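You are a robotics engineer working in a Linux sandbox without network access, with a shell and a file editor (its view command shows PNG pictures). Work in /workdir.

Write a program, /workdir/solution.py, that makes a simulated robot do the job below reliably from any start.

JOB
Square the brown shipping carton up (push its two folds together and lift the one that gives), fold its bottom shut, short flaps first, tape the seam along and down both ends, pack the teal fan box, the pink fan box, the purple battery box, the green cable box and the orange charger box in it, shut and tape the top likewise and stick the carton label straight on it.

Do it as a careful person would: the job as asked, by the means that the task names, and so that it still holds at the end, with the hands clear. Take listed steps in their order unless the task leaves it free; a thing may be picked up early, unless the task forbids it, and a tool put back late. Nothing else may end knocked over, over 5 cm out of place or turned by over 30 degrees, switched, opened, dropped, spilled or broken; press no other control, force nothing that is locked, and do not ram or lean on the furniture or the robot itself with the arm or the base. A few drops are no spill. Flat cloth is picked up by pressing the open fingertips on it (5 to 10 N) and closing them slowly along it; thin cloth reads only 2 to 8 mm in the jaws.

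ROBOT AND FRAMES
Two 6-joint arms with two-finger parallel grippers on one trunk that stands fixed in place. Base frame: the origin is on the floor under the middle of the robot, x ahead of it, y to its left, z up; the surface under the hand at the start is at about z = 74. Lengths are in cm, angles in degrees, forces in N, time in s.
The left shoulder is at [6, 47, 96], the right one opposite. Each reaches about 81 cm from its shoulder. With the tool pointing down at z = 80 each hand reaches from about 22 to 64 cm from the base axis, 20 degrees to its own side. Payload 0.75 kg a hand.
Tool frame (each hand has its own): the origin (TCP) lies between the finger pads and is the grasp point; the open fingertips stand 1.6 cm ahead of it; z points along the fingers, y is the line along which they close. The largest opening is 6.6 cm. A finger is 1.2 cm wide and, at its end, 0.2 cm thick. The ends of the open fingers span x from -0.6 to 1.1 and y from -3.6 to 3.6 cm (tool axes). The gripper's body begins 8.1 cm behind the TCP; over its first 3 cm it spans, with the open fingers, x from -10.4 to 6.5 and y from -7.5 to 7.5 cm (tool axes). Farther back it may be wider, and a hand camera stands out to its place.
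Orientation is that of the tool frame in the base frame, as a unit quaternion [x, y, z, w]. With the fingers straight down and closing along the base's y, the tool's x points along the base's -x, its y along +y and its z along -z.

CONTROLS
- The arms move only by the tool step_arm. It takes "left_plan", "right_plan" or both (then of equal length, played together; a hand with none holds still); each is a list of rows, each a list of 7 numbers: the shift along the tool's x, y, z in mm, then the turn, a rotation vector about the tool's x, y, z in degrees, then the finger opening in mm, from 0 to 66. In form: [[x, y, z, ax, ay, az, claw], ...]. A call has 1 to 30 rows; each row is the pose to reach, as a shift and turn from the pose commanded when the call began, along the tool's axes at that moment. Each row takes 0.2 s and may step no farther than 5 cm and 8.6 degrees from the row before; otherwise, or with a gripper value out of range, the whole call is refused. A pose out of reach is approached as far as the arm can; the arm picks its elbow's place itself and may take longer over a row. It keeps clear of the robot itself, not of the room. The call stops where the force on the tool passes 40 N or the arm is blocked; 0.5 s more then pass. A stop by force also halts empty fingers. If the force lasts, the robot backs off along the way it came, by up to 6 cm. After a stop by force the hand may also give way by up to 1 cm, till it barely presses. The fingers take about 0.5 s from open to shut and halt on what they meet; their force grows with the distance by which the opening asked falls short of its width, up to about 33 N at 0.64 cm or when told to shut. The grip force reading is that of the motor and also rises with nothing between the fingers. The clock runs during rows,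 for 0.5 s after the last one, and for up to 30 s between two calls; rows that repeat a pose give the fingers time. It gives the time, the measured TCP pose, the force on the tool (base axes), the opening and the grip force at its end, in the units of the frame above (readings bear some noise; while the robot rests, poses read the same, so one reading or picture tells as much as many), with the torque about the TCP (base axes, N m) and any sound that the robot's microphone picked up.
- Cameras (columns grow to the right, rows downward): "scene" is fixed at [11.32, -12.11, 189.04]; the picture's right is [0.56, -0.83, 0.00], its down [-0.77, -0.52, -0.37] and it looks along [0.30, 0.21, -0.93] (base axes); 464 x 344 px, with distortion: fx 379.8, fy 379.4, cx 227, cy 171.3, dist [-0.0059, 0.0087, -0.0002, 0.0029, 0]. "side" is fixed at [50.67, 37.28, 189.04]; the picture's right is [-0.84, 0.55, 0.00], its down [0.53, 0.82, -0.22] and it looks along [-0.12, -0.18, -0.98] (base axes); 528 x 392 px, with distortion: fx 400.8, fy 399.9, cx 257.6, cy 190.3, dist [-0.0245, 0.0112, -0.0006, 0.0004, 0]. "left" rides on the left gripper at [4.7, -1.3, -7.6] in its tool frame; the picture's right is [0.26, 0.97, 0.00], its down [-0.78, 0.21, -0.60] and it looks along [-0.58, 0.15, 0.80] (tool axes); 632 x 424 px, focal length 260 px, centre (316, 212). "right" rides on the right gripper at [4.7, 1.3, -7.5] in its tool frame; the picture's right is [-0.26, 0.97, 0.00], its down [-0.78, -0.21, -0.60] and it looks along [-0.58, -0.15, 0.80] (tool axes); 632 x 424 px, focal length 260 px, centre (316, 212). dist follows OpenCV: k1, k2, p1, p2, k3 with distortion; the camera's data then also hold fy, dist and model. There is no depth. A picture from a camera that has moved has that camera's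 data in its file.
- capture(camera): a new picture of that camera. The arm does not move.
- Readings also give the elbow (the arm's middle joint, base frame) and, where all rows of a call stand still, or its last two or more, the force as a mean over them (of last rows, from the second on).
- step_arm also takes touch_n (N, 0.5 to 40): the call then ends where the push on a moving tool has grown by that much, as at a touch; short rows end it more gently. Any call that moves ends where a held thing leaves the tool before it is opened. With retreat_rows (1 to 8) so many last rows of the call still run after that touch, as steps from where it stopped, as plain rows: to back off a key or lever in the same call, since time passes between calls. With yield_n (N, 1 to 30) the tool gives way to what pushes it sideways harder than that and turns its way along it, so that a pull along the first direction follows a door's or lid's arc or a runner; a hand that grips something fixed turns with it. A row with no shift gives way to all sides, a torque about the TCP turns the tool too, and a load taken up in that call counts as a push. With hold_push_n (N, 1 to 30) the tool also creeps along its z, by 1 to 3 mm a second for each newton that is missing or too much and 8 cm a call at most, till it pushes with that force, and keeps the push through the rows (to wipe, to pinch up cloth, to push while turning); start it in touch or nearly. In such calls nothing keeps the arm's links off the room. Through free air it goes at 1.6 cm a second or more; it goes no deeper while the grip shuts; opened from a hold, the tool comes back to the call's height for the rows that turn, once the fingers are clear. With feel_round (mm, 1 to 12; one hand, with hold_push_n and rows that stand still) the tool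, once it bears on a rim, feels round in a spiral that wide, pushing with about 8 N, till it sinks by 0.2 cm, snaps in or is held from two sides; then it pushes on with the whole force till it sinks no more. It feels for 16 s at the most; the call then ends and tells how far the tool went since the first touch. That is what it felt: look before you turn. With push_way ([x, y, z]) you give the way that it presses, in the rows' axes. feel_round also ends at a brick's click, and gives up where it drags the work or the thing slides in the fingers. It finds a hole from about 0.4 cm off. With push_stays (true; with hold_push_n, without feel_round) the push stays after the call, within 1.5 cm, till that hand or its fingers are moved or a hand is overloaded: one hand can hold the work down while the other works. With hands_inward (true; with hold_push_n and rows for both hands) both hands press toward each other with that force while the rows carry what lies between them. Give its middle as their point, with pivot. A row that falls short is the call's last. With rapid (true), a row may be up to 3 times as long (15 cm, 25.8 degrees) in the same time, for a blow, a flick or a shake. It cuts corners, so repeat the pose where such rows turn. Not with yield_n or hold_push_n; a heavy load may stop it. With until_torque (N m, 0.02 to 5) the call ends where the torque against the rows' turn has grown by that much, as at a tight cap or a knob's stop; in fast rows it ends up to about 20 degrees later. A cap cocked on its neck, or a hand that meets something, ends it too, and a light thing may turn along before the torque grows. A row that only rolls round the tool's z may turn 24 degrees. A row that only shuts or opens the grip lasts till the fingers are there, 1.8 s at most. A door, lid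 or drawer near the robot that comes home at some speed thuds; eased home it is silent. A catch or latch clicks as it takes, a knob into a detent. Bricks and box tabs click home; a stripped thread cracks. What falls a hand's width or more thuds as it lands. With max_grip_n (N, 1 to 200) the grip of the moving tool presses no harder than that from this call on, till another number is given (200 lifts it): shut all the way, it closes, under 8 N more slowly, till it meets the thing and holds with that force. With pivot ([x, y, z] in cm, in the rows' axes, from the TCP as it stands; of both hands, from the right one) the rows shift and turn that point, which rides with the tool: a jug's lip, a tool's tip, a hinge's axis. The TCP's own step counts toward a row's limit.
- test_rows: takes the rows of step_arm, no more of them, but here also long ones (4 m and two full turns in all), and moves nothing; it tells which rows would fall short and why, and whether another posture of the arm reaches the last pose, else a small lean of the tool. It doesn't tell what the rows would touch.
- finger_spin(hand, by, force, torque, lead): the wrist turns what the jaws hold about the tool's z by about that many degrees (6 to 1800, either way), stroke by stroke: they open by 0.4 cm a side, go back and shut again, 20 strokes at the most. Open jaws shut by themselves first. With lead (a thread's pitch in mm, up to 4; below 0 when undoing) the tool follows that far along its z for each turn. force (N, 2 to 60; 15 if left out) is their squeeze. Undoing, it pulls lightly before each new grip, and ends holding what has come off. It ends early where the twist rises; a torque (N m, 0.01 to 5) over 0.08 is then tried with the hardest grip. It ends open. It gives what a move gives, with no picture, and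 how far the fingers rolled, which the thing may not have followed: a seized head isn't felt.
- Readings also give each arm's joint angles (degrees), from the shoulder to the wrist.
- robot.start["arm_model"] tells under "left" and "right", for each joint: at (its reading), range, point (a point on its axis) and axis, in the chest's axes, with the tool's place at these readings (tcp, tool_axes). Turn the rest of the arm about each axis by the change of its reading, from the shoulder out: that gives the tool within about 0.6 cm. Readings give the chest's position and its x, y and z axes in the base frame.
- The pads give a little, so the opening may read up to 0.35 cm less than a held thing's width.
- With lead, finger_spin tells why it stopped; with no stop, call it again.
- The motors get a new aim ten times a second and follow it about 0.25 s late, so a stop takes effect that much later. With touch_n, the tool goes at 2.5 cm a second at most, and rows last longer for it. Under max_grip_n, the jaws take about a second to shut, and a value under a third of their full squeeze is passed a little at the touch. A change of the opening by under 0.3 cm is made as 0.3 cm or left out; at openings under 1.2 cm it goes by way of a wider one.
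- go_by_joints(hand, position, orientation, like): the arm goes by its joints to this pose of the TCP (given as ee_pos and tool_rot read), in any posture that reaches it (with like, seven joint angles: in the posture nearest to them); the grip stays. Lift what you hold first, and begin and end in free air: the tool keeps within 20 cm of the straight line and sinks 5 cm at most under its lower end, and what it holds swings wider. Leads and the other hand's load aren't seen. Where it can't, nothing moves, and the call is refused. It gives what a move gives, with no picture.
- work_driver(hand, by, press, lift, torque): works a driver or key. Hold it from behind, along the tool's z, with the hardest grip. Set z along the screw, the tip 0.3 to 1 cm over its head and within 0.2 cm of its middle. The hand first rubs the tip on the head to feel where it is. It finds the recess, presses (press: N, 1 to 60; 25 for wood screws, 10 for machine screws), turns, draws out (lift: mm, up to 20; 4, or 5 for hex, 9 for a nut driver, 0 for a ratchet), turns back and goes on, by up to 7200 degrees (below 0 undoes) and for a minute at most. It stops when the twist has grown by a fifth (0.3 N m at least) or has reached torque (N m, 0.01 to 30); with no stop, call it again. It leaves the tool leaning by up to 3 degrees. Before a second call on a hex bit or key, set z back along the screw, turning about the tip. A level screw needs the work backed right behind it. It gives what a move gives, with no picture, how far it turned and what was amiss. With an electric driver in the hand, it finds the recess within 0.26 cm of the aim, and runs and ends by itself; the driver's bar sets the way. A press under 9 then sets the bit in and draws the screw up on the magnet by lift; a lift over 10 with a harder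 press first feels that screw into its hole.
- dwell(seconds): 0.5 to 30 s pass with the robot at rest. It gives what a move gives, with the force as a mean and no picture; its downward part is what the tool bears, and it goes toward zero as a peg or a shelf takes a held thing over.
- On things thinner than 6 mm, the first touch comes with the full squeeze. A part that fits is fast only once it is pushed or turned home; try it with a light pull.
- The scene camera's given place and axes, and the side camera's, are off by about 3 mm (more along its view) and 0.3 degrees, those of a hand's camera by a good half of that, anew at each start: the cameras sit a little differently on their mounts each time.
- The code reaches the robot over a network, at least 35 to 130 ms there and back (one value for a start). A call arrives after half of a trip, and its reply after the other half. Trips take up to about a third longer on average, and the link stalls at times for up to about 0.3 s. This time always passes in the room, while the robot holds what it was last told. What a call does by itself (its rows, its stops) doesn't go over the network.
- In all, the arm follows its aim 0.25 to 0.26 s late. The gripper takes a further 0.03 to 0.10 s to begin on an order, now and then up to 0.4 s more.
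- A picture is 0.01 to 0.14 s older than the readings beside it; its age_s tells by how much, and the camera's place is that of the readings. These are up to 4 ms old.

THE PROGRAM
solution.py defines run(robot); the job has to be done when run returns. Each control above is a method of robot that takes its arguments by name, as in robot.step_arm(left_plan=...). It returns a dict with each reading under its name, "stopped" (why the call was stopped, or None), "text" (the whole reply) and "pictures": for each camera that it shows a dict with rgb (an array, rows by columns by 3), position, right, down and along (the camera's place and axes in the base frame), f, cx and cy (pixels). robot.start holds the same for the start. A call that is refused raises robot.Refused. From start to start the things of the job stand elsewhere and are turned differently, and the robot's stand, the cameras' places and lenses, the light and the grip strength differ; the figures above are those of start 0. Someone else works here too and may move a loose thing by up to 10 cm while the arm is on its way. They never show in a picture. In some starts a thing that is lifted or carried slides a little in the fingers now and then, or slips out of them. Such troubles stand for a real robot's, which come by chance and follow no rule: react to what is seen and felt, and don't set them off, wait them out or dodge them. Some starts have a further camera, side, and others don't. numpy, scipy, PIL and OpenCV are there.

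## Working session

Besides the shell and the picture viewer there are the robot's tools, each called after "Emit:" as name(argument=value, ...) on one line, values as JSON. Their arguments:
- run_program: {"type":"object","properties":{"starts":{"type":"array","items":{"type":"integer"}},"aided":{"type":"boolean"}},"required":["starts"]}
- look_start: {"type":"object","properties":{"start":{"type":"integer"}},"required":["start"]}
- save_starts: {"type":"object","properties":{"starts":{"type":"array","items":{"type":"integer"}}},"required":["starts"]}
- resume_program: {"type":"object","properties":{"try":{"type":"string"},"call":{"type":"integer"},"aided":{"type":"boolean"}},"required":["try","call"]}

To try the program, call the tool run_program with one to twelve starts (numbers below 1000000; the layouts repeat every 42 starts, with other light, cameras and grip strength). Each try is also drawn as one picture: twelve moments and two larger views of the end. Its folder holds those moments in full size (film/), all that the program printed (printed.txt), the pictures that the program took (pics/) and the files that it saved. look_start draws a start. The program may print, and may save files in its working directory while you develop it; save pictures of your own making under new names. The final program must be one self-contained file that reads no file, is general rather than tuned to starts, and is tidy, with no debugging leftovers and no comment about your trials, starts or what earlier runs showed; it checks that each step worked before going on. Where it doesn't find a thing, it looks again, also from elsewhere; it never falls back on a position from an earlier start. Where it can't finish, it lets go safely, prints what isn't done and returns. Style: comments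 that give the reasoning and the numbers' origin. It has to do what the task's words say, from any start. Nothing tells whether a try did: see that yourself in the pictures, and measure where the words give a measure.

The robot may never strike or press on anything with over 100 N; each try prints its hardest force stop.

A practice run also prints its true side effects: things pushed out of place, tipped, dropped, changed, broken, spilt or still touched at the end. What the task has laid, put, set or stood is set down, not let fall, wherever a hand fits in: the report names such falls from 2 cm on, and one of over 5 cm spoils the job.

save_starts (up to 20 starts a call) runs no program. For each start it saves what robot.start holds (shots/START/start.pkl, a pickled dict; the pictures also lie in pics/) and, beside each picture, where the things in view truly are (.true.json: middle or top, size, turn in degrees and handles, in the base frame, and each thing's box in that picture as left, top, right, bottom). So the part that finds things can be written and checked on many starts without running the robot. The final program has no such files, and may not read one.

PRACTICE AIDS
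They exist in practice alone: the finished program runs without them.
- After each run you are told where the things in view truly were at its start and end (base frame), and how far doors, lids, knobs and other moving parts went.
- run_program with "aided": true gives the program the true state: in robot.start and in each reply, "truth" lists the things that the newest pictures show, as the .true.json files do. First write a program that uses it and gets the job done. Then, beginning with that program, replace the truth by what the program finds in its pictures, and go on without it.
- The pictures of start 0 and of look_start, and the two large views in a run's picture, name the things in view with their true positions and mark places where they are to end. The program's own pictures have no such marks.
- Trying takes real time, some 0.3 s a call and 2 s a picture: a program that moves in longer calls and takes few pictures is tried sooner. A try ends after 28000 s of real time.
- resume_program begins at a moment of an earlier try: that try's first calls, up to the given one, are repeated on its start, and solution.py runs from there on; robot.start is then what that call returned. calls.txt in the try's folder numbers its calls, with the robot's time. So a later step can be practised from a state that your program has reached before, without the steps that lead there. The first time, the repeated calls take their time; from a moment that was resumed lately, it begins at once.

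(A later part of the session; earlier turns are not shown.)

```bash
cd /workdir; wc -l src/*.py; cat src/1_arms.py
```

```text
  338 src/1_arms.py
  290 src/2_eyes.py
  115 src/3_things.py
  132 src/4_bench.py
  232 src/5_carton.py
   73 src/6_flaps.py
  167 src/7_tape.py
   87 src/8_pack.py
   25 src/9_run.py
 1459 total
"""Squares, tapes, packs, shuts and labels the shipping carton.

Lengths are in cm, angles in degrees, forces in N, all in the base frame unless said otherwise.
"""
import itertools
from dataclasses import dataclass, field, replace
from functools import cached_property

import cv2
import numpy as np
from scipy.optimize import minimize
from scipy.spatial.transform import Rotation


class Trouble(Exception):
    """A step that cannot be finished."""


# ---------------------------------------------------------------------------------------------
# Geometry
# ---------------------------------------------------------------------------------------------

X, Y, Z = np.eye(3)
TABLE = 74.0


def vec(*values):
    return np.array(values, float)


def unit(v):
    return v / np.linalg.norm(v)


def turned(rotvec):
    """The rotation matrix of a rotation vector in degrees."""
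    return cv2.Rodrigues(np.radians(np.asarray(rotvec, float)))[0]


def rot(axis, degrees):
    return turned(axis * degrees)


def rotvec(matrix):
    return Rotation.from_matrix(matrix).as_rotvec(degrees=True)


def sin(degrees):
    return np.sin(np.radians(degrees))


def cos(degrees):
    return np.cos(np.radians(degrees))


def wrap(degrees, period=360):
    return (degrees + period / 2) % period - period / 2


def heading(v):
    return np.degrees(np.arctan2(v[1], v[0]))


@dataclass(frozen=True)
class Place:
    """A level frame on the table. Called with (x, y, height) it gives that point in the base frame."""
    x: float
    y: float
    yaw: float = 0.0

    @property
    def axes(self):
        return rot(Z, self.yaw)

    def __call__(self, x=0.0, y=0.0, z=0.0):
        return vec(self.x, self.y, TABLE) + self.axes @ vec(x, y, z)

    def local(self, points):
        return (points - self()) @ self.axes

    def moved(self, x=0.0, y=0.0, yaw=0.0):
        return Place(*self(x, y)[:2], self.yaw + yaw)

    def toward(self, other, share):
        return Place(*(a + (b - a) * share for a, b in zip(vars(self).values(), vars(other).values())))

    def distance(self, other):
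        return np.hypot(self.x - other.x, self.y - other.y)


# ---------------------------------------------------------------------------------------------
# The arms
# ---------------------------------------------------------------------------------------------

# Links and joint ranges as robot.start["arm_model"] gives them. Its third joint never moves.
UPPER_ARM, UPPER_ARM_LEAN, FOREARM, HAND = 30.594, 11.31, 30.0, 20.0
JOINT_RANGE = np.array([[-175, 175], [-104, 70], [2, 178], [-175, 175], [-105, 126], [-175, 175]])
LEVEL = np.column_stack([-Z, Y, X])  # the tool pointing ahead, its small camera underneath

# The joints are springs with friction: N m per radian, from how far they give under a known push,
# and the degrees by which each stays behind its aim.
STIFFNESS = vec(77, 265, 260, 44, 96, 10)
FRICTION_LAG = vec(0.17, 0.55, 0.27, 0.12, 0.2, 0.22)

TCP = vec(0, 0, 0)
TIP = vec(0, 0, 1.7)  # the fingertips, in the tool's axes
OPEN = 6.6


def pointing(azimuth, dip, roll=0):
    """Tool axes: pointing to that azimuth and so far below level. At roll 0 the fingers close level."""
    return rot(Z, azimuth) @ rot(Y, dip) @ LEVEL @ rot(Z, roll)


DOWN = pointing(0, 90)


@dataclass(frozen=True)
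class Way:
    """A station on a hand's path: the point `at` of the tool stands at `point` and pushes with `push`."""
    point: np.ndarray
    axes: np.ndarray
    claw: float = None
    push: np.ndarray = field(default_factory=lambda: np.zeros(3))
    at: np.ndarray = field(default_factory=TIP.copy)

    @property
    def tcp(self):
        return self.point - self.axes @ self.at

    def shifted(self, by, **changes):
        return replace(self, point=self.point + by, **changes)

    def backed(self, by, **changes):
        return self.shifted(-by * self.axes[:, 2], **changes)

    def toward(self, other, share):
        """On the straight way to the other station, turning about that one's tool point."""
        start = self.tcp + self.axes @ other.at
        return replace(other, point=start + (other.point - start) * share,
                       axes=self.axes @ turned(rotvec(self.axes.T @ other.axes) * share),
                       push=self.push + (other.push - self.push) * share)


class Arm:
    """One arm. Its poses are true ones: the readings with the joints' offsets put right."""

    def __init__(self, name):
        self.name = name
        self.side = 1 if name == "left" else -1  # the sign of y on this arm's side
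        self.shoulder = vec(6, 47 * self.side, 96)
        self.offset = np.zeros(6)  # true minus read joint angles
        self.mount = np.zeros(6)   # shift and turn of the camera on the hand
        self.sag = np.zeros(6)     # where the joints come to rest in free air, less their aim
        self.sense = np.zeros(6)   # the way each joint last turned
        self.load = None           # weight and centre (tool axes) of a heavy thing in the hand

    def read(self, reply):
        self.angles = np.delete(reply[self.name + "_joint angles"], 2)
        self.reading = (vec(*reply[self.name + "_ee_pos"]),
                        Rotation.from_quat(reply[self.name + "_tool_rot"]).as_matrix())
        self.opening = reply[self.name + "_opening"]
        self.force = vec(*reply[self.name + "_ft_force"])

    def restart(self, claw):
        """Goes on from where the arm stands, as the robot does after a stop."""
        self.sent = self.reading
        self.command = self.angles.astype(float)
        self.aim = self.wanted = self.angles + self.offset
        self.sense = np.zeros(6)
        self.way = replace(self.here(), claw=claw)

    def here(self, at=TIP):
        tcp, axes = self.forward(self.angles + self.offset)
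        return Way(tcp + axes @ at, axes, at=at)

    def chain(self, q):
        """Each joint's axis and a point on it, and the tool's axes."""
        m = -self.side
        base = rot(Z, m * q[0])
        elbow = self.shoulder + base @ rot(Y, q[1] + UPPER_ARM_LEAN) @ Z * UPPER_ARM
        fore = base @ rot(Y, q[1] + q[2] - 90)
        wrist = elbow + fore @ X * FOREARM
        rolled = fore @ rot(X, m * q[3])
        tool = rolled @ rot(Y, q[4]) @ rot(X, m * q[5]) @ LEVEL
        axes = np.array([m * Z, base @ Y, base @ Y, m * fore @ X, rolled @ Y, m * tool @ Z])
        return axes, np.array([self.shoulder, self.shoulder, elbow, wrist, wrist, wrist]), tool

    def forward(self, q):
        _, points, tool = self.chain(q)
        return points[-1] + tool @ Z * HAND, tool

    def solve(self, way, spare=1.0):
        """Joint angles with the wrist bent downward, as it starts; None if under `spare` is left."""
        m = -self.side
        wrist = way.tcp - way.axes @ Z * HAND - self.shoulder
        out, span = np.hypot(*wrist[:2]), np.linalg.norm(wrist)
        if not 8 < span < UPPER_ARM + FOREARM - 0.2 * spare:
            return None
        rise = np.degrees(np.arctan2(wrist[2], out)
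                          + np.arccos((UPPER_ARM ** 2 + span ** 2 - FOREARM ** 2) / (2 * UPPER_ARM * span)))
        slope = np.degrees(np.arctan2(wrist[2] - UPPER_ARM * sin(rise), out - UPPER_ARM * cos(rise)))
        w = (rot(Z, heading(wrist)) @ rot(Y, -slope)).T @ way.axes @ LEVEL.T
        shoulder = 90 - rise - UPPER_ARM_LEAN
        q = vec(m * heading(wrist), shoulder, 90 - shoulder - slope, m * heading((-w[2, 0], w[1, 0])),
                np.degrees(np.arccos(np.clip(w[0, 0], -1, 1))), m * heading((w[0, 2], w[0, 1])))
        inside = (q > JOINT_RANGE[:, 0] + 4 * spare) & (q < JOINT_RANGE[:, 1] - 4 * spare)
        return q if inside.all() else None

    def joints(self, way):
        q = self.solve(way)
        if q is None:
            raise Trouble(f"the {self.name} hand does not reach {np.round(way.point)}")
        return q

    def give(self, q, way):
        """The degrees by which the joints must be aimed beyond q for the push and the load."""
        axes, points, tool = self.chain(q)
        tcp = points[-1] + tool @ Z * HAND
        forces = [(way.push, way.at)] + ([(self.load[0] * Z, self.load[1])] if self.load else [])
        torque = sum((np.cross(tcp + tool @ at - points, f) * axes).sum(1) / 100 for f, at in forces)
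        return np.degrees(torque / STIFFNESS)

    def command_for(self, q, way):
        """The joint angles to ask for, so that the joints truly get to q."""
        wanted = q + self.give(q, way) - self.sag
        change = wanted - self.wanted
        self.sense = np.where(np.abs(change) > 0.02, np.sign(change), self.sense)
        self.aim, self.way, self.wanted = q, way, wanted
        return wanted + FRICTION_LAG * self.sense - self.offset


class Arms:
    """Moves both arms along stations, in rows that step_arm takes."""

    ROW_SHIFT, ROW_TURN, ROWS = 4.8, 8.3, 30  # a little under the limits of step_arm

    def __init__(self, robot):
        self.robot = robot
        self.left, self.right = self.both = Arm("left"), Arm("right")
        self.heard = []
        self.take(robot.start)
        for arm in self.both:
            arm.restart(min(arm.opening, OPEN))

    def take(self, reply):
        self.stopped = reply["stopped"]
        self.heard += [str(value) for key, value in reply.items() if "heard" in key]
        for arm in self.both:
            arm.read(reply)

    def zero(self):
        """Rows count from a commanded pose that no reading shows; go_by_joints sets it outright."""
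        for arm in self.both:
            position, axes = arm.reading
            self.take(self.robot.go_by_joints(
                hand=arm.name, position=position.tolist(),
                orientation=Rotation.from_matrix(axes).as_quat().tolist()))
            arm.restart(arm.way.claw)
            arm.sent = position, axes

    def move(self, paths, step=3.0, turn=7.0, hold=0, swing=False, touching=False, **options):
        """Takes each arm of `paths` through its stations, at `step` cm and `turn` degrees a row.

        With `swing` the joints turn evenly instead of the tool going straight. Unless a hand pushes
        or is `touching`, what it falls short at the end is made good in the moves that follow.
        """
        paths = {arm: path if isinstance(path, list) else [path] for arm, path in paths.items()}
        commands = {arm: [] for arm in paths}
        for leg in range(max(map(len, paths.values()))):
            ends, count = {}, 1
            for arm, path in paths.items():
                end = path[min(leg, len(path) - 1)]
                end = replace(end, claw=arm.way.claw) if end.claw is None else end
                ends[arm] = arm.way, arm.aim, end, arm.joints(end)
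                count = max(count, np.linalg.norm(end.point - arm.way.toward(end, 0).point) / step,
                            np.linalg.norm(rotvec(arm.way.axes.T @ end.axes)) / turn,
                            np.linalg.norm(end.push - arm.way.push) / 4,
                            np.abs(ends[arm][3] - arm.aim).max() / 14)
            count = int(np.ceil(count - 1e-6))
            for arm, (start, q_start, end, q_end) in ends.items():
                for share in np.arange(1, count + 1) / count:
                    way = start.toward(end, share)
                    q = q_start + (q_end - q_start) * share if swing else arm.joints(way)
                    commands[arm].append((arm.command_for(q, way), way.claw))
        self.play({arm: rows + rows[-1:] * hold for arm, rows in commands.items()}, **options)
        for arm in paths:
            if not (self.stopped or touching or arm.way.push.any()):
                arm.sag += 0.8 * np.clip(arm.angles + arm.offset - arm.aim, -1.5, 1.5)
        if self.stopped and "touch_n" not in options:
            raise Trouble(f"the arm was stopped: {self.stopped}")

    def play(self, commands, **options):
        """Sends rows of joint angles and openings, split where a row would be too long."""
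        rows = {arm: [] for arm in commands}
        for row in zip(*commands.values()):
            for count in itertools.count(1):
                parts = {arm: [arm.forward(arm.command + (q - arm.command) * k / count)
                               for k in range(1, count + 1)] for arm, (q, _) in zip(commands, row)}
                if count > 30 or all(self.short([(rows[arm] or [arm.sent])[-1]] + poses)
                                     for arm, poses in parts.items()):
                    break
            for arm, (q, claw) in zip(commands, row):
                rows[arm] += [(*pose, claw) for pose in parts[arm]]
                arm.command = q
        for first in range(0, len(rows[arm]), self.ROWS):
            plans = {}
            for arm in commands:
                origin, axes = arm.sent
                chunk = rows[arm][first:first + self.ROWS]
                plans[arm.name + "_plan"] = [
                    np.r_[(p - origin) @ axes * 10, rotvec(axes.T @ r), claw * 10].tolist() for p, r, claw in chunk]
                arm.sent = chunk[-1][:2]
            self.take(self.robot.step_arm(**plans, **options))
            if self.stopped:
                for arm in commands:
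                    arm.restart(arm.way.claw)
                return

    def short(self, poses):
        return all(np.linalg.norm(b[0] - a[0]) < self.ROW_SHIFT
                   and np.linalg.norm(rotvec(a[1].T @ b[1])) < self.ROW_TURN for a, b in zip(poses, poses[1:]))

    def settle(self, *arms, within=0.25):
        """Repeats the last station until the hands truly stand there."""
        for _ in range(3):
            if all(np.linalg.norm(arm.here(arm.way.at).point - arm.way.point) < within for arm in arms):
                return
            self.move({arm: arm.way for arm in arms})

    def wait(self, seconds):
        self.take(self.robot.dwell(seconds=seconds))

    def grip(self, claw, *arms, **options):
        """Opens or shuts the fingers; such a row lasts until they are there."""
        for arm in arms:
            arm.way = replace(arm.way, claw=claw)
        self.take(self.robot.step_arm(**{arm.name + "_plan": [[0] * 6 + [claw * 10]] for arm in arms}, **options))
```

```bash
cd /workdir; cat src/2_eyes.py src/3_things.py
```

```text
# ---------------------------------------------------------------------------------------------
# Seeing
# ---------------------------------------------------------------------------------------------

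def block(size, centre=(0, 0, 0)):
    """Points along the edges of a box."""
    grid = np.array(list(itertools.product((-1, -0.5, 0, 0.5, 1), repeat=3)))
    return grid[(np.abs(grid) == 1).sum(1) >= 2] * size / 2 + centre


def disc(radius, centre):
    return np.array([vec(cos(a), sin(a), 0) * radius + centre for a in range(0, 360, 20)])


def line(start, by):
    return np.linspace(start, start + by, 16)


def placed(place, *parts):
    return [place() + part @ place.axes.T for part in parts]


class View:
    """A picture with its camera's pose, and its pixels sorted by colour."""

    def __init__(self, picture, white):
        self.rgb = picture["rgb"]
        self.position = vec(*picture["position"])
        self.axes = np.column_stack([picture["right"], picture["down"], picture["along"]])
        self.focal = vec(picture["f"], picture.get("fy", picture["f"]))
        self.centre = vec(picture["cx"], picture["cy"])
        self.lens = picture.get("dist", np.zeros(5))
        self.white = white
        self.sums = {}

    def project(self, points):
        """Pixel coordinates (a pixel's middle is at .5) and depth."""
        local = (points - self.position) @ self.axes
        x, y = (local[:, :2] / np.maximum(local[:, 2:], 0.1)).T
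        k1, k2, p1, p2, k3 = self.lens
        r = np.minimum(x * x + y * y, 1.5)
        scale = 1 + r * (k1 + r * (k2 + r * k3))
        bent = np.column_stack([x * scale + 2 * p1 * x * y + p2 * (r + 2 * x * x),
                                y * scale + p1 * (r + 2 * y * y) + 2 * p2 * x * y])
        return bent * self.focal + self.centre, local[:, 2]

    def sample(self, image, points):
        """The image's values at these points (rows by columns by 3); 0 where they are out of view."""
        pixels, depth = self.project(points.reshape(-1, 3))
        pixels[depth < 2] = -10
        pixels = (np.clip(pixels, -10, 2000) - 0.5).astype(np.float32).reshape(*points.shape[:2], 2)
        return cv2.remap(image.astype(np.float32), pixels, None, cv2.INTER_LINEAR)

    @cached_property
    def hsv(self):
        return cv2.split(cv2.cvtColor(cv2.GaussianBlur((self.rgb / self.white).astype(np.float32), (0, 0), 0.6),
                                      cv2.COLOR_RGB2HSV))

    @cached_property
    def masks(self):
        """The hue bands lie midway between the things' own hues."""
        hue, saturation, value = self.hsv
        coloured = (saturation > 0.24) & (saturation * value > 0.06)
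        # The teal box is only some 20 degrees off the table's hue, so that is taken from the picture.
        teal = np.median(np.r_[hue[coloured & (hue > 140) & (hue < 175)], [163] * 500]) + 9
        bands = dict(red=(352, 373), brown=(13, 55), green=(65, 138), table=(138, teal), teal=(teal, 200),
                     purple=(245, 300), pink=(300, 352))
        masks = {name: coloured & ((hue - a) % 360 < b - a) for name, (a, b) in bands.items()}
        return dict(masks, orange=masks["brown"] & (hue < 29) & (saturation > 0.44), white=~coloured & (value > 0.62),
                    dark=~coloured & (value <= 0.62), none=np.zeros_like(coloured))

    def mask(self, *colours):
        return np.any([self.masks[colour] for colour in colours], axis=0)

    @property
    def tan(self):
        """How deep a brown each pixel is: about 0.4 on the card and 0.7 on the tape."""
        return self.hsv[1] * self.masks["brown"]

    @property
    def shade(self):
        return -np.log(self.hsv[2] + 0.02)

    def band(self, image, points, across, width):
        """How far `across` from these points a band of this width stands out in the image, and by how much."""
        offsets, count = np.arange(-160, 161) / 20, int(width * 20)
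        profile = self.sample(image, points[:, None] + offsets[:, None] * across).mean(0)
        inner, outer = (np.convolve(profile, np.ones(k), "same") for k in (count + 1, count + 17))
        contrast = (inner / (count + 1) - (outer - inner) / 16) * (np.abs(offsets) < 4)
        return offsets[contrast.argmax()], contrast.max()

    def votes(self, paint):
        """+1 on the thing's colours, -1 on those that it cannot have, 0 on what may hide it."""
        return self.mask(*paint[0]).astype(np.float32) - self.mask(*paint[1])

    def covered(self, paint, part):
        """The sum of the votes inside the outline of a convex part, to a fraction of a pixel."""
        if paint not in self.sums:
            self.sums[paint] = np.pad(np.cumsum(self.votes(paint), axis=1), ((0, 0), (1, 1)))
        sums = self.sums[paint]
        pixels, depth = self.project(part)
        if (depth > 2).sum() < 3:
            return 0.0
        a = cv2.convexHull(pixels[depth > 2].astype(np.float32))[:, 0].astype(float)
        b = np.roll(a, 1, axis=0)
        y = np.arange(max(0, np.ceil(a[:, 1].min() * 2 - 0.5)), min(len(sums) * 2, a[:, 1].max() * 2 - 0.5)) / 2 + 0.25
        share = (y[:, None] - a[:, 1]) / (b[:, 1] - a[:, 1] + 1e-9)
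        x, crosses = a[:, 0] + share * (b[:, 0] - a[:, 0]), (share >= 0) & (share <= 1)
        ends = np.clip([np.where(crosses, x, 1e4).min(1), np.where(crosses, x, -1e4).max(1)], 0, sums.shape[1] - 2)
        row, column = y.astype(int), ends.astype(int)
        at_ends = sums[row, column] + (ends - column) * (sums[row, column + 1] - sums[row, column])
        return float((at_ends[1] - at_ends[0]).sum() / 2)


def fit(views, paint, shape, guess, spread):
    """The numbers for which the outline of shape(*numbers) covers the thing's colours best.

    `spread` is how far each number may be from its guess: a coarse scan of that range keeps the
    simplex search that follows off a neighbour's edge.
    """
    guess, spread = vec(*guess), vec(*spread)

    def cost(scaled):
        parts = shape(*(guess + scaled * spread))
        return 1e-3 * scaled @ scaled - sum(view.covered(paint, part) for view in views for part in parts)

    best = np.zeros(len(guess))
    for width in (1.0, 0.4):
        for axis in np.eye(len(guess)):
            best = min((best + axis * k for k in np.linspace(-width, width, 9)), key=cost)
    for size in (0.2, 0.05):
        best = minimize(cost, best, method="Nelder-Mead", options=dict(
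            initial_simplex=np.vstack([best, best + size * np.eye(len(guess))]), xatol=0.004, fatol=1e9)).x
    return guess + best * spread


def evidence(views, paint, parts):
    """The share of the known pixels in the outline that are the thing's, and how many cm2 these are."""
    good = bad = area = 0.0
    for view in views:
        own = sum(view.covered((paint[0], ("none",)), part) for part in parts)
        good, bad = good + own, bad - sum(view.covered((("none",), paint[1]), part) for part in parts)
        area = max(area, own * (np.linalg.norm(parts[0].mean(0) - view.position) / view.focal[0]) ** 2)
    return good / max(good + bad, 1), area


class Eyes:
    """Takes pictures and puts their cameras where they truly are."""

    def __init__(self, robot, arms):
        self.robot, self.arms = robot, arms
        self.white = {name: self.white_of(picture["rgb"]) for name, picture in robot.start["pictures"].items()}
        self.fixed = [name for name in self.white if name not in ("left", "right")]
        self.shift = {name: np.zeros(2) for name in self.fixed}

    @staticmethod
    def white_of(rgb):
        """A camera's white: the brightest of the nearly grey pixels, which are paper or wall."""
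        pixels = rgb.reshape(-1, 3).astype(float)
        grey = pixels[pixels.min(1) > 0.72 * pixels.max(1)]
        low, high = np.percentile(grey.sum(1), [88, 98])
        return grey[(grey.sum(1) >= low) & (grey.sum(1) <= high)].mean(0)

    def picture(self, name):
        return self.robot.capture(camera=name)["pictures"][name]

    def room(self):
        """New views from the fixed cameras."""
        views = [View(self.picture(name), self.white[name]) for name in self.fixed]
        for name, view in zip(self.fixed, views):
            view.centre += self.shift[name]
        return views

    def line_up(self, views, paint, parts):
        """Shifts the fixed cameras' pictures so that they show these parts where the hands see them."""
        for name, view in zip(self.fixed, views):
            def shape(right, down):
                slope = view.axes[:, :2] @ (vec(right, down) / view.focal)
                return [part + np.outer((part - view.position) @ view.axes[:, 2], slope) for part in parts]
            self.shift[name] = np.clip(fit([view], paint, shape, (0, 0), (5, 5)), -8, 8)
            view.centre += self.shift[name]

    def hand(self, arm):
        view = View(self.picture(arm.name), self.white[arm.name])
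        view.position, view.axes = self.true_camera(arm, arm.angles, view, arm.offset, arm.mount)
        return view

    @staticmethod
    def true_camera(arm, angles, view, offset, mount):
        (read, read_axes), (true, true_axes) = arm.forward(angles), arm.forward(angles + offset)
        change = true_axes @ read_axes.T
        return true + change @ (view.position - read) + true_axes @ mount[:3], change @ view.axes @ turned(mount[3:])

    # Postures in which both hand cameras see the leaflet ahead, with the wrists bent so differently
    # that each joint's offset shows.
    CALIBRATION_POSTURES = np.array([[65, -25, 143, -76, 47, 91], [52, 8, 89, -29, 49, 18], [25, -2, 113, 56, 32, -74],
                                     [70, -29, 143, -90, 34, -83], [82, 1, 122, -72, 73, -43]], float)
    # Expected size of the six offsets and of the camera's shift and turn, from the robot's description.
    CALIBRATION_SPREAD = vec(1.5, 0.4, 0.4, 2.5, 2.5, 2.5, 0.17, 0.17, 0.17, 0.17, 0.17, 0.17)

    def calibrate(self):
        """Finds the joints' offsets as those with which the rays to the same specks meet."""
        shots = []
        for posture in self.CALIBRATION_POSTURES:
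            self.arms.move({arm: Way(*arm.forward(posture), OPEN, at=TCP) for arm in self.arms.both},
                           step=4, turn=8, swing=True, hold=1)
            for arm in self.arms.both:
                shots.append((arm, arm.angles, View(self.picture(arm.name), self.white[arm.name])))
        unknowns = self.adjust(shots, *self.match(shots))
        for arm, values in zip(self.arms.both, unknowns.reshape(2, 12)):
            arm.offset, arm.mount = values[:6], values[6:]
            arm.aim, arm.wanted = arm.aim + arm.offset, arm.wanted + arm.offset
            arm.way = Way(*arm.forward(arm.aim), OPEN, at=TCP)
            self.white[arm.name] = np.median([self.white_of(v.rgb) for a, _, v in shots if a is arm], axis=0)

    @staticmethod
    def match(shots):
        """Specks seen in three or more shots: for each sighting its speck, its shot and its ray's slopes."""
        sift, matcher = cv2.SIFT_create(contrastThreshold=0.02, enable_precise_upscale=True), cv2.BFMatcher()
        slopes, looks = [], []
        for _, _, view in shots:
            points, look = sift.detectAndCompute(cv2.cvtColor(view.rgb, cv2.COLOR_RGB2GRAY), None)
            slopes.append((np.array([p.pt for p in points]) + 0.5 - view.centre) / view.focal)
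            looks.append(np.sqrt(look / look.sum(1, keepdims=True)))
        groups = {}
        for i, j in itertools.combinations(range(len(shots)), 2):
            pairs = np.array([(m.queryIdx, m.trainIdx) for m, second in matcher.knnMatch(looks[i], looks[j], k=2)
                              if m.distance < 0.75 * second.distance]).reshape(-1, 2).astype(int)
            # Specks on the fingers stay put in the picture and tell nothing.
            pairs = pairs[np.linalg.norm(slopes[i][pairs[:, 0]] - slopes[j][pairs[:, 1]], axis=1) > 0.01]
            if len(pairs) < 12:
                continue
            _, agree = cv2.findEssentialMat(slopes[i][pairs[:, 0]], slopes[j][pairs[:, 1]], np.eye(3),
                                            cv2.RANSAC, 0.999, 0.003)
            if agree is not None and agree.sum() >= 12:
                for a, b in pairs[agree.ravel() > 0]:
                    group = groups.get((i, a), frozenset({(i, a)})) | groups.get((j, b), frozenset({(j, b)}))
                    groups.update(dict.fromkeys(group, group))
        tracks = [g for g in set(groups.values()) if 3 <= len(g) == len({shot for shot, _ in g})]
        if len(tracks) < 30:
            raise Trouble("the hand cameras show too little to calibrate the arms by")
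        seen = np.array([(k, shot, *slopes[shot][point]) for k, track in enumerate(tracks) for shot, point in track])
        return seen[:, 0].astype(int), seen[:, 1].astype(int), seen[:, 2:]

    def adjust(self, shots, speck, shot, slopes):
        """Bundle adjustment by Gauss-Newton steps; `width` is the miss (a slope) beyond which a sighting fades."""
        spread = np.tile(self.CALIBRATION_SPREAD, 2)
        unknowns = np.zeros(24)

        def cameras(values):
            own = dict(zip(self.arms.both, values.reshape(2, 12)))
            poses = [self.true_camera(arm, angles, view, own[arm][:6], own[arm][6:]) for arm, angles, view in shots]
            return np.array([p for p, _ in poses])[shot], np.array([a for _, a in poses])[shot]

        def misses(origin, axes, points):
            local = np.einsum("nji,nj->ni", axes, points[speck] - origin)
            depth = np.maximum(local[:, 2:], 3)
            return local[:, :2] / depth - slopes, depth

        def per_speck(values):
            total = np.zeros((speck.max() + 1, *values.shape[1:]))
            np.add.at(total, speck, values)
            return total

        for width in vec(25, 15, 10, 6, 4, 3, 2, 2, 1.5, 1, 1, 1) / 260:
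            origin, axes = cameras(unknowns)
            rays = np.einsum("nij,nj->ni", axes, np.c_[slopes, np.ones(len(slopes))])
            across = np.eye(3) - rays[:, :, None] * rays[:, None, :] / (rays ** 2).sum(1)[:, None, None]
            trust = np.ones(len(rays))
            for _ in range(5):
                weighted = across * (trust + 1e-6)[:, None, None]
                points = np.linalg.solve(per_speck(weighted) + 1e-9 * np.eye(3), per_speck(weighted @ origin[..., None]))[..., 0]
                miss, depth = misses(origin, axes, points)
                trust = (depth[:, 0] > 12) / (1 + (miss ** 2).sum(1) / width ** 2) ** 2
            weight = (np.sqrt(trust * (per_speck(trust)[speck] > 1.5)) / (width / 2))[:, None, None]
            by_point = weight * np.stack([misses(origin, axes, points + 1e-3 * d)[0] - miss for d in np.eye(3)], 2) / 1e-3
            by_unknown = weight * np.stack([misses(*cameras(unknowns + 1e-3 * d), points)[0] - miss
                                            for d in np.eye(24)], 2) / 1e-3
            # The specks' own places are solved for and taken out (Schur complement).
            rest = np.concatenate([by_unknown, weight * miss[..., None]], axis=2)
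            transposed = by_point.transpose(0, 2, 1)
            follow = np.linalg.solve(per_speck(transposed @ by_point) + 1e-6 * np.eye(3), per_speck(transposed @ rest))
            rest = (rest - by_point @ follow[speck]).reshape(-1, 25)
            unknowns -= np.linalg.solve(rest[:, :24].T @ rest[:, :24] + np.diag(spread ** -2),
                                        rest[:, :24].T @ rest[:, 24] + unknowns / spread ** 2)
        if (trust > 0.25).mean() < 0.4:
            raise Trouble("the hand cameras' pictures do not agree with one another")
        return unknowns


# ---------------------------------------------------------------------------------------------
# The things. Sizes are measured on them; each has its own frame, with heights above the table.
# ---------------------------------------------------------------------------------------------

def table_grid(height):
    """Points a cm apart over the part of the table that the hands reach."""
    x, y = np.meshgrid(np.arange(14.0, 76), np.arange(-56.0, 70), indexing="ij")
    return np.dstack([x, y, np.full_like(x, TABLE + height)])


@dataclass(frozen=True)
class Thing:
    name: str
    paint: tuple        # its colours, and those that show where it is not
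    parts: tuple        # its coloured parts, each a convex cloud of points
    patch: float        # half the width of the first part, by which it is sought
    area: float         # cm2 of its colours that a clear view shows at least
    period: float = 180
    share: float = 0.75  # of the outline that has its colours at least

    def shape(self, x, y, yaw):
        return placed(Place(x, y, yaw), *self.parts)

    def refine(self, views, guess, spread=(2, 2, 8)):
        """Its place near the guess, or None if what is there does not look like it."""
        x, y, yaw = fit(views, self.paint, self.shape, (guess.x, guess.y, guess.yaw), spread)
        share, area = evidence(views, self.paint, self.shape(x, y, yaw))
        return Place(x, y, wrap(yaw, self.period)) if share > self.share and area > self.area else None

    def search(self, views, allowed=lambda points: True):
        """Its place anywhere on the table. Steep views count most, as low ones smear it along their line."""
        middle = self.parts[0].mean(0)
        grid = table_grid(middle[2])
        seen = sum(view.sample(view.mask(*self.paint[0]), grid) * view.axes[2, 2] ** 2 for view in views)
        spots = cv2.GaussianBlur(seen, (0, 0), self.patch) - cv2.GaussianBlur(seen, (0, 0), 2 * self.patch)
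        spots *= allowed(grid)
        for _ in range(3):
            spot = grid[np.unravel_index(spots.argmax(), spots.shape)]
            guesses = [Place(*spot[:2], yaw).moved(*-middle[:2]) for yaw in np.arange(0, self.period, 6)]
            guess = max(guesses, key=lambda g: sum(view.covered(self.paint, part) for view in views
                                                   for part in placed(g, *self.parts)))
            place = self.refine(views, guess, (1 + self.patch, 1 + self.patch, 15))
            if place:
                return place
            spots[np.linalg.norm(grid - spot, axis=2) < 2 * self.patch] = 0
        return None


def standing(size):
    return block(vec(*size), (0, 0, size[2] / 2))


FAN, SMALL, CHARGER = (18.4, 5.9, 6.6), (7.2, 4.0, 2.4), (7.0, 4.2, 3.4)
SIZES = dict(teal=FAN, pink=FAN, purple=SMALL, green=SMALL, orange=CHARGER)
BOXES = {colour: Thing(colour + " box", ((colour,), ("table",)), (standing(size),), size[1] / 2,
                       0.25 * size[0] * size[1]) for colour, size in SIZES.items()}

CARD = ("brown",), ("table", "white")
FLAT_CARTON = Thing("flat carton", CARD, (standing((28.4, 42.7, 1.1)),), 10, 400)

# The tape gun lies on its side, x from the handle to the nose; its roll's hub and its handle are red.
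GUN = Thing("tape gun", (("red",), ("table", "brown", "white")),
            (disc(3.7, (3.63, 0.85, 5.3)), block(vec(13.0, 2.15, 2.85), (-8.85, -1.8, 2.85))), 3, 35, 360)

LABEL_SIZE, LABEL_HEIGHT = vec(11.4, 7.6, 0), 7.5
LABEL = Thing("label", (("white",), ("table", "dark")), (block(LABEL_SIZE, (0, 0, LABEL_HEIGHT)),), 3, 40)

# The squared carton, x across it and y along its seams: half its outer size, and its panels.
WIDE, LONG, WALL, FLAP = 9.35, 12.9, 10.1, 9.15
BOARD = 0.35  # the card's thickness; the folds lie in its inner face


def upper_edge(side, angle):
    """Of the carton lying open toward the robot, its end walls at `angle` to the table (90 is square)."""
    across = 2 * (WIDE - BOARD)
    return vec(0, side * (LONG - BOARD + BOARD * sin(angle)) - across * cos(angle), 2 * BOARD + across * sin(angle))


def tube(x, y, yaw, angle):
    section = [vec(0, LONG, 0), vec(0, -LONG, 0), upper_edge(1, angle), upper_edge(-1, angle)]
    return placed(Place(x, y, yaw), np.array([p + X * k * (WALL / 2 + FLAP) for p in section for k in (-1, 0, 1)]))


def carton(height, share=0.75):
    """The square carton with an outline this high, as its flaps stand."""
    return Thing("carton", CARD, (standing((2 * WIDE, 2 * LONG, height)),), 8, 200, share=share)


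OPEN_CARTON = carton(BOARD + WALL + FLAP, 0.5)
# Lying open toward the robot, with its frame under the middle of its walls.
LYING_CARTON = Thing("carton", CARD, (standing((BOARD + WALL + FLAP, 2 * LONG, 2 * WIDE)) - X * (FLAP - BOARD) / 2,),
                     8, 200, 360)


@dataclass(frozen=True)
class Block:
    """Something to keep clear of."""
    place: Place
    size: tuple

    def gap(self, points):
        beyond = np.abs(self.place.local(points)) - vec(*self.size) * (0.5, 0.5, 1)
        return np.linalg.norm(np.maximum(beyond, 0), axis=-1) + np.minimum(beyond.max(-1), 0)


def gun_blocks(gun):
    """Handle, roll (as an eight-pointed star within its circle's reach) and nose."""
    return [Block(gun.moved(-8.0, -1.2), (14.8, 3.4, 4.3)), Block(gun.moved(12.5, -3.6), (5.7, 5.2, 5.6)),
            *(Block(gun.moved(3.63, 0.85, a), (10.9, 4.5, 5.8)) for a in (0, 45, 90, 135))]


def feeder_block(label):
    return Block(label.moved(2.6), (11.8, 12.0, LABEL_HEIGHT))
```

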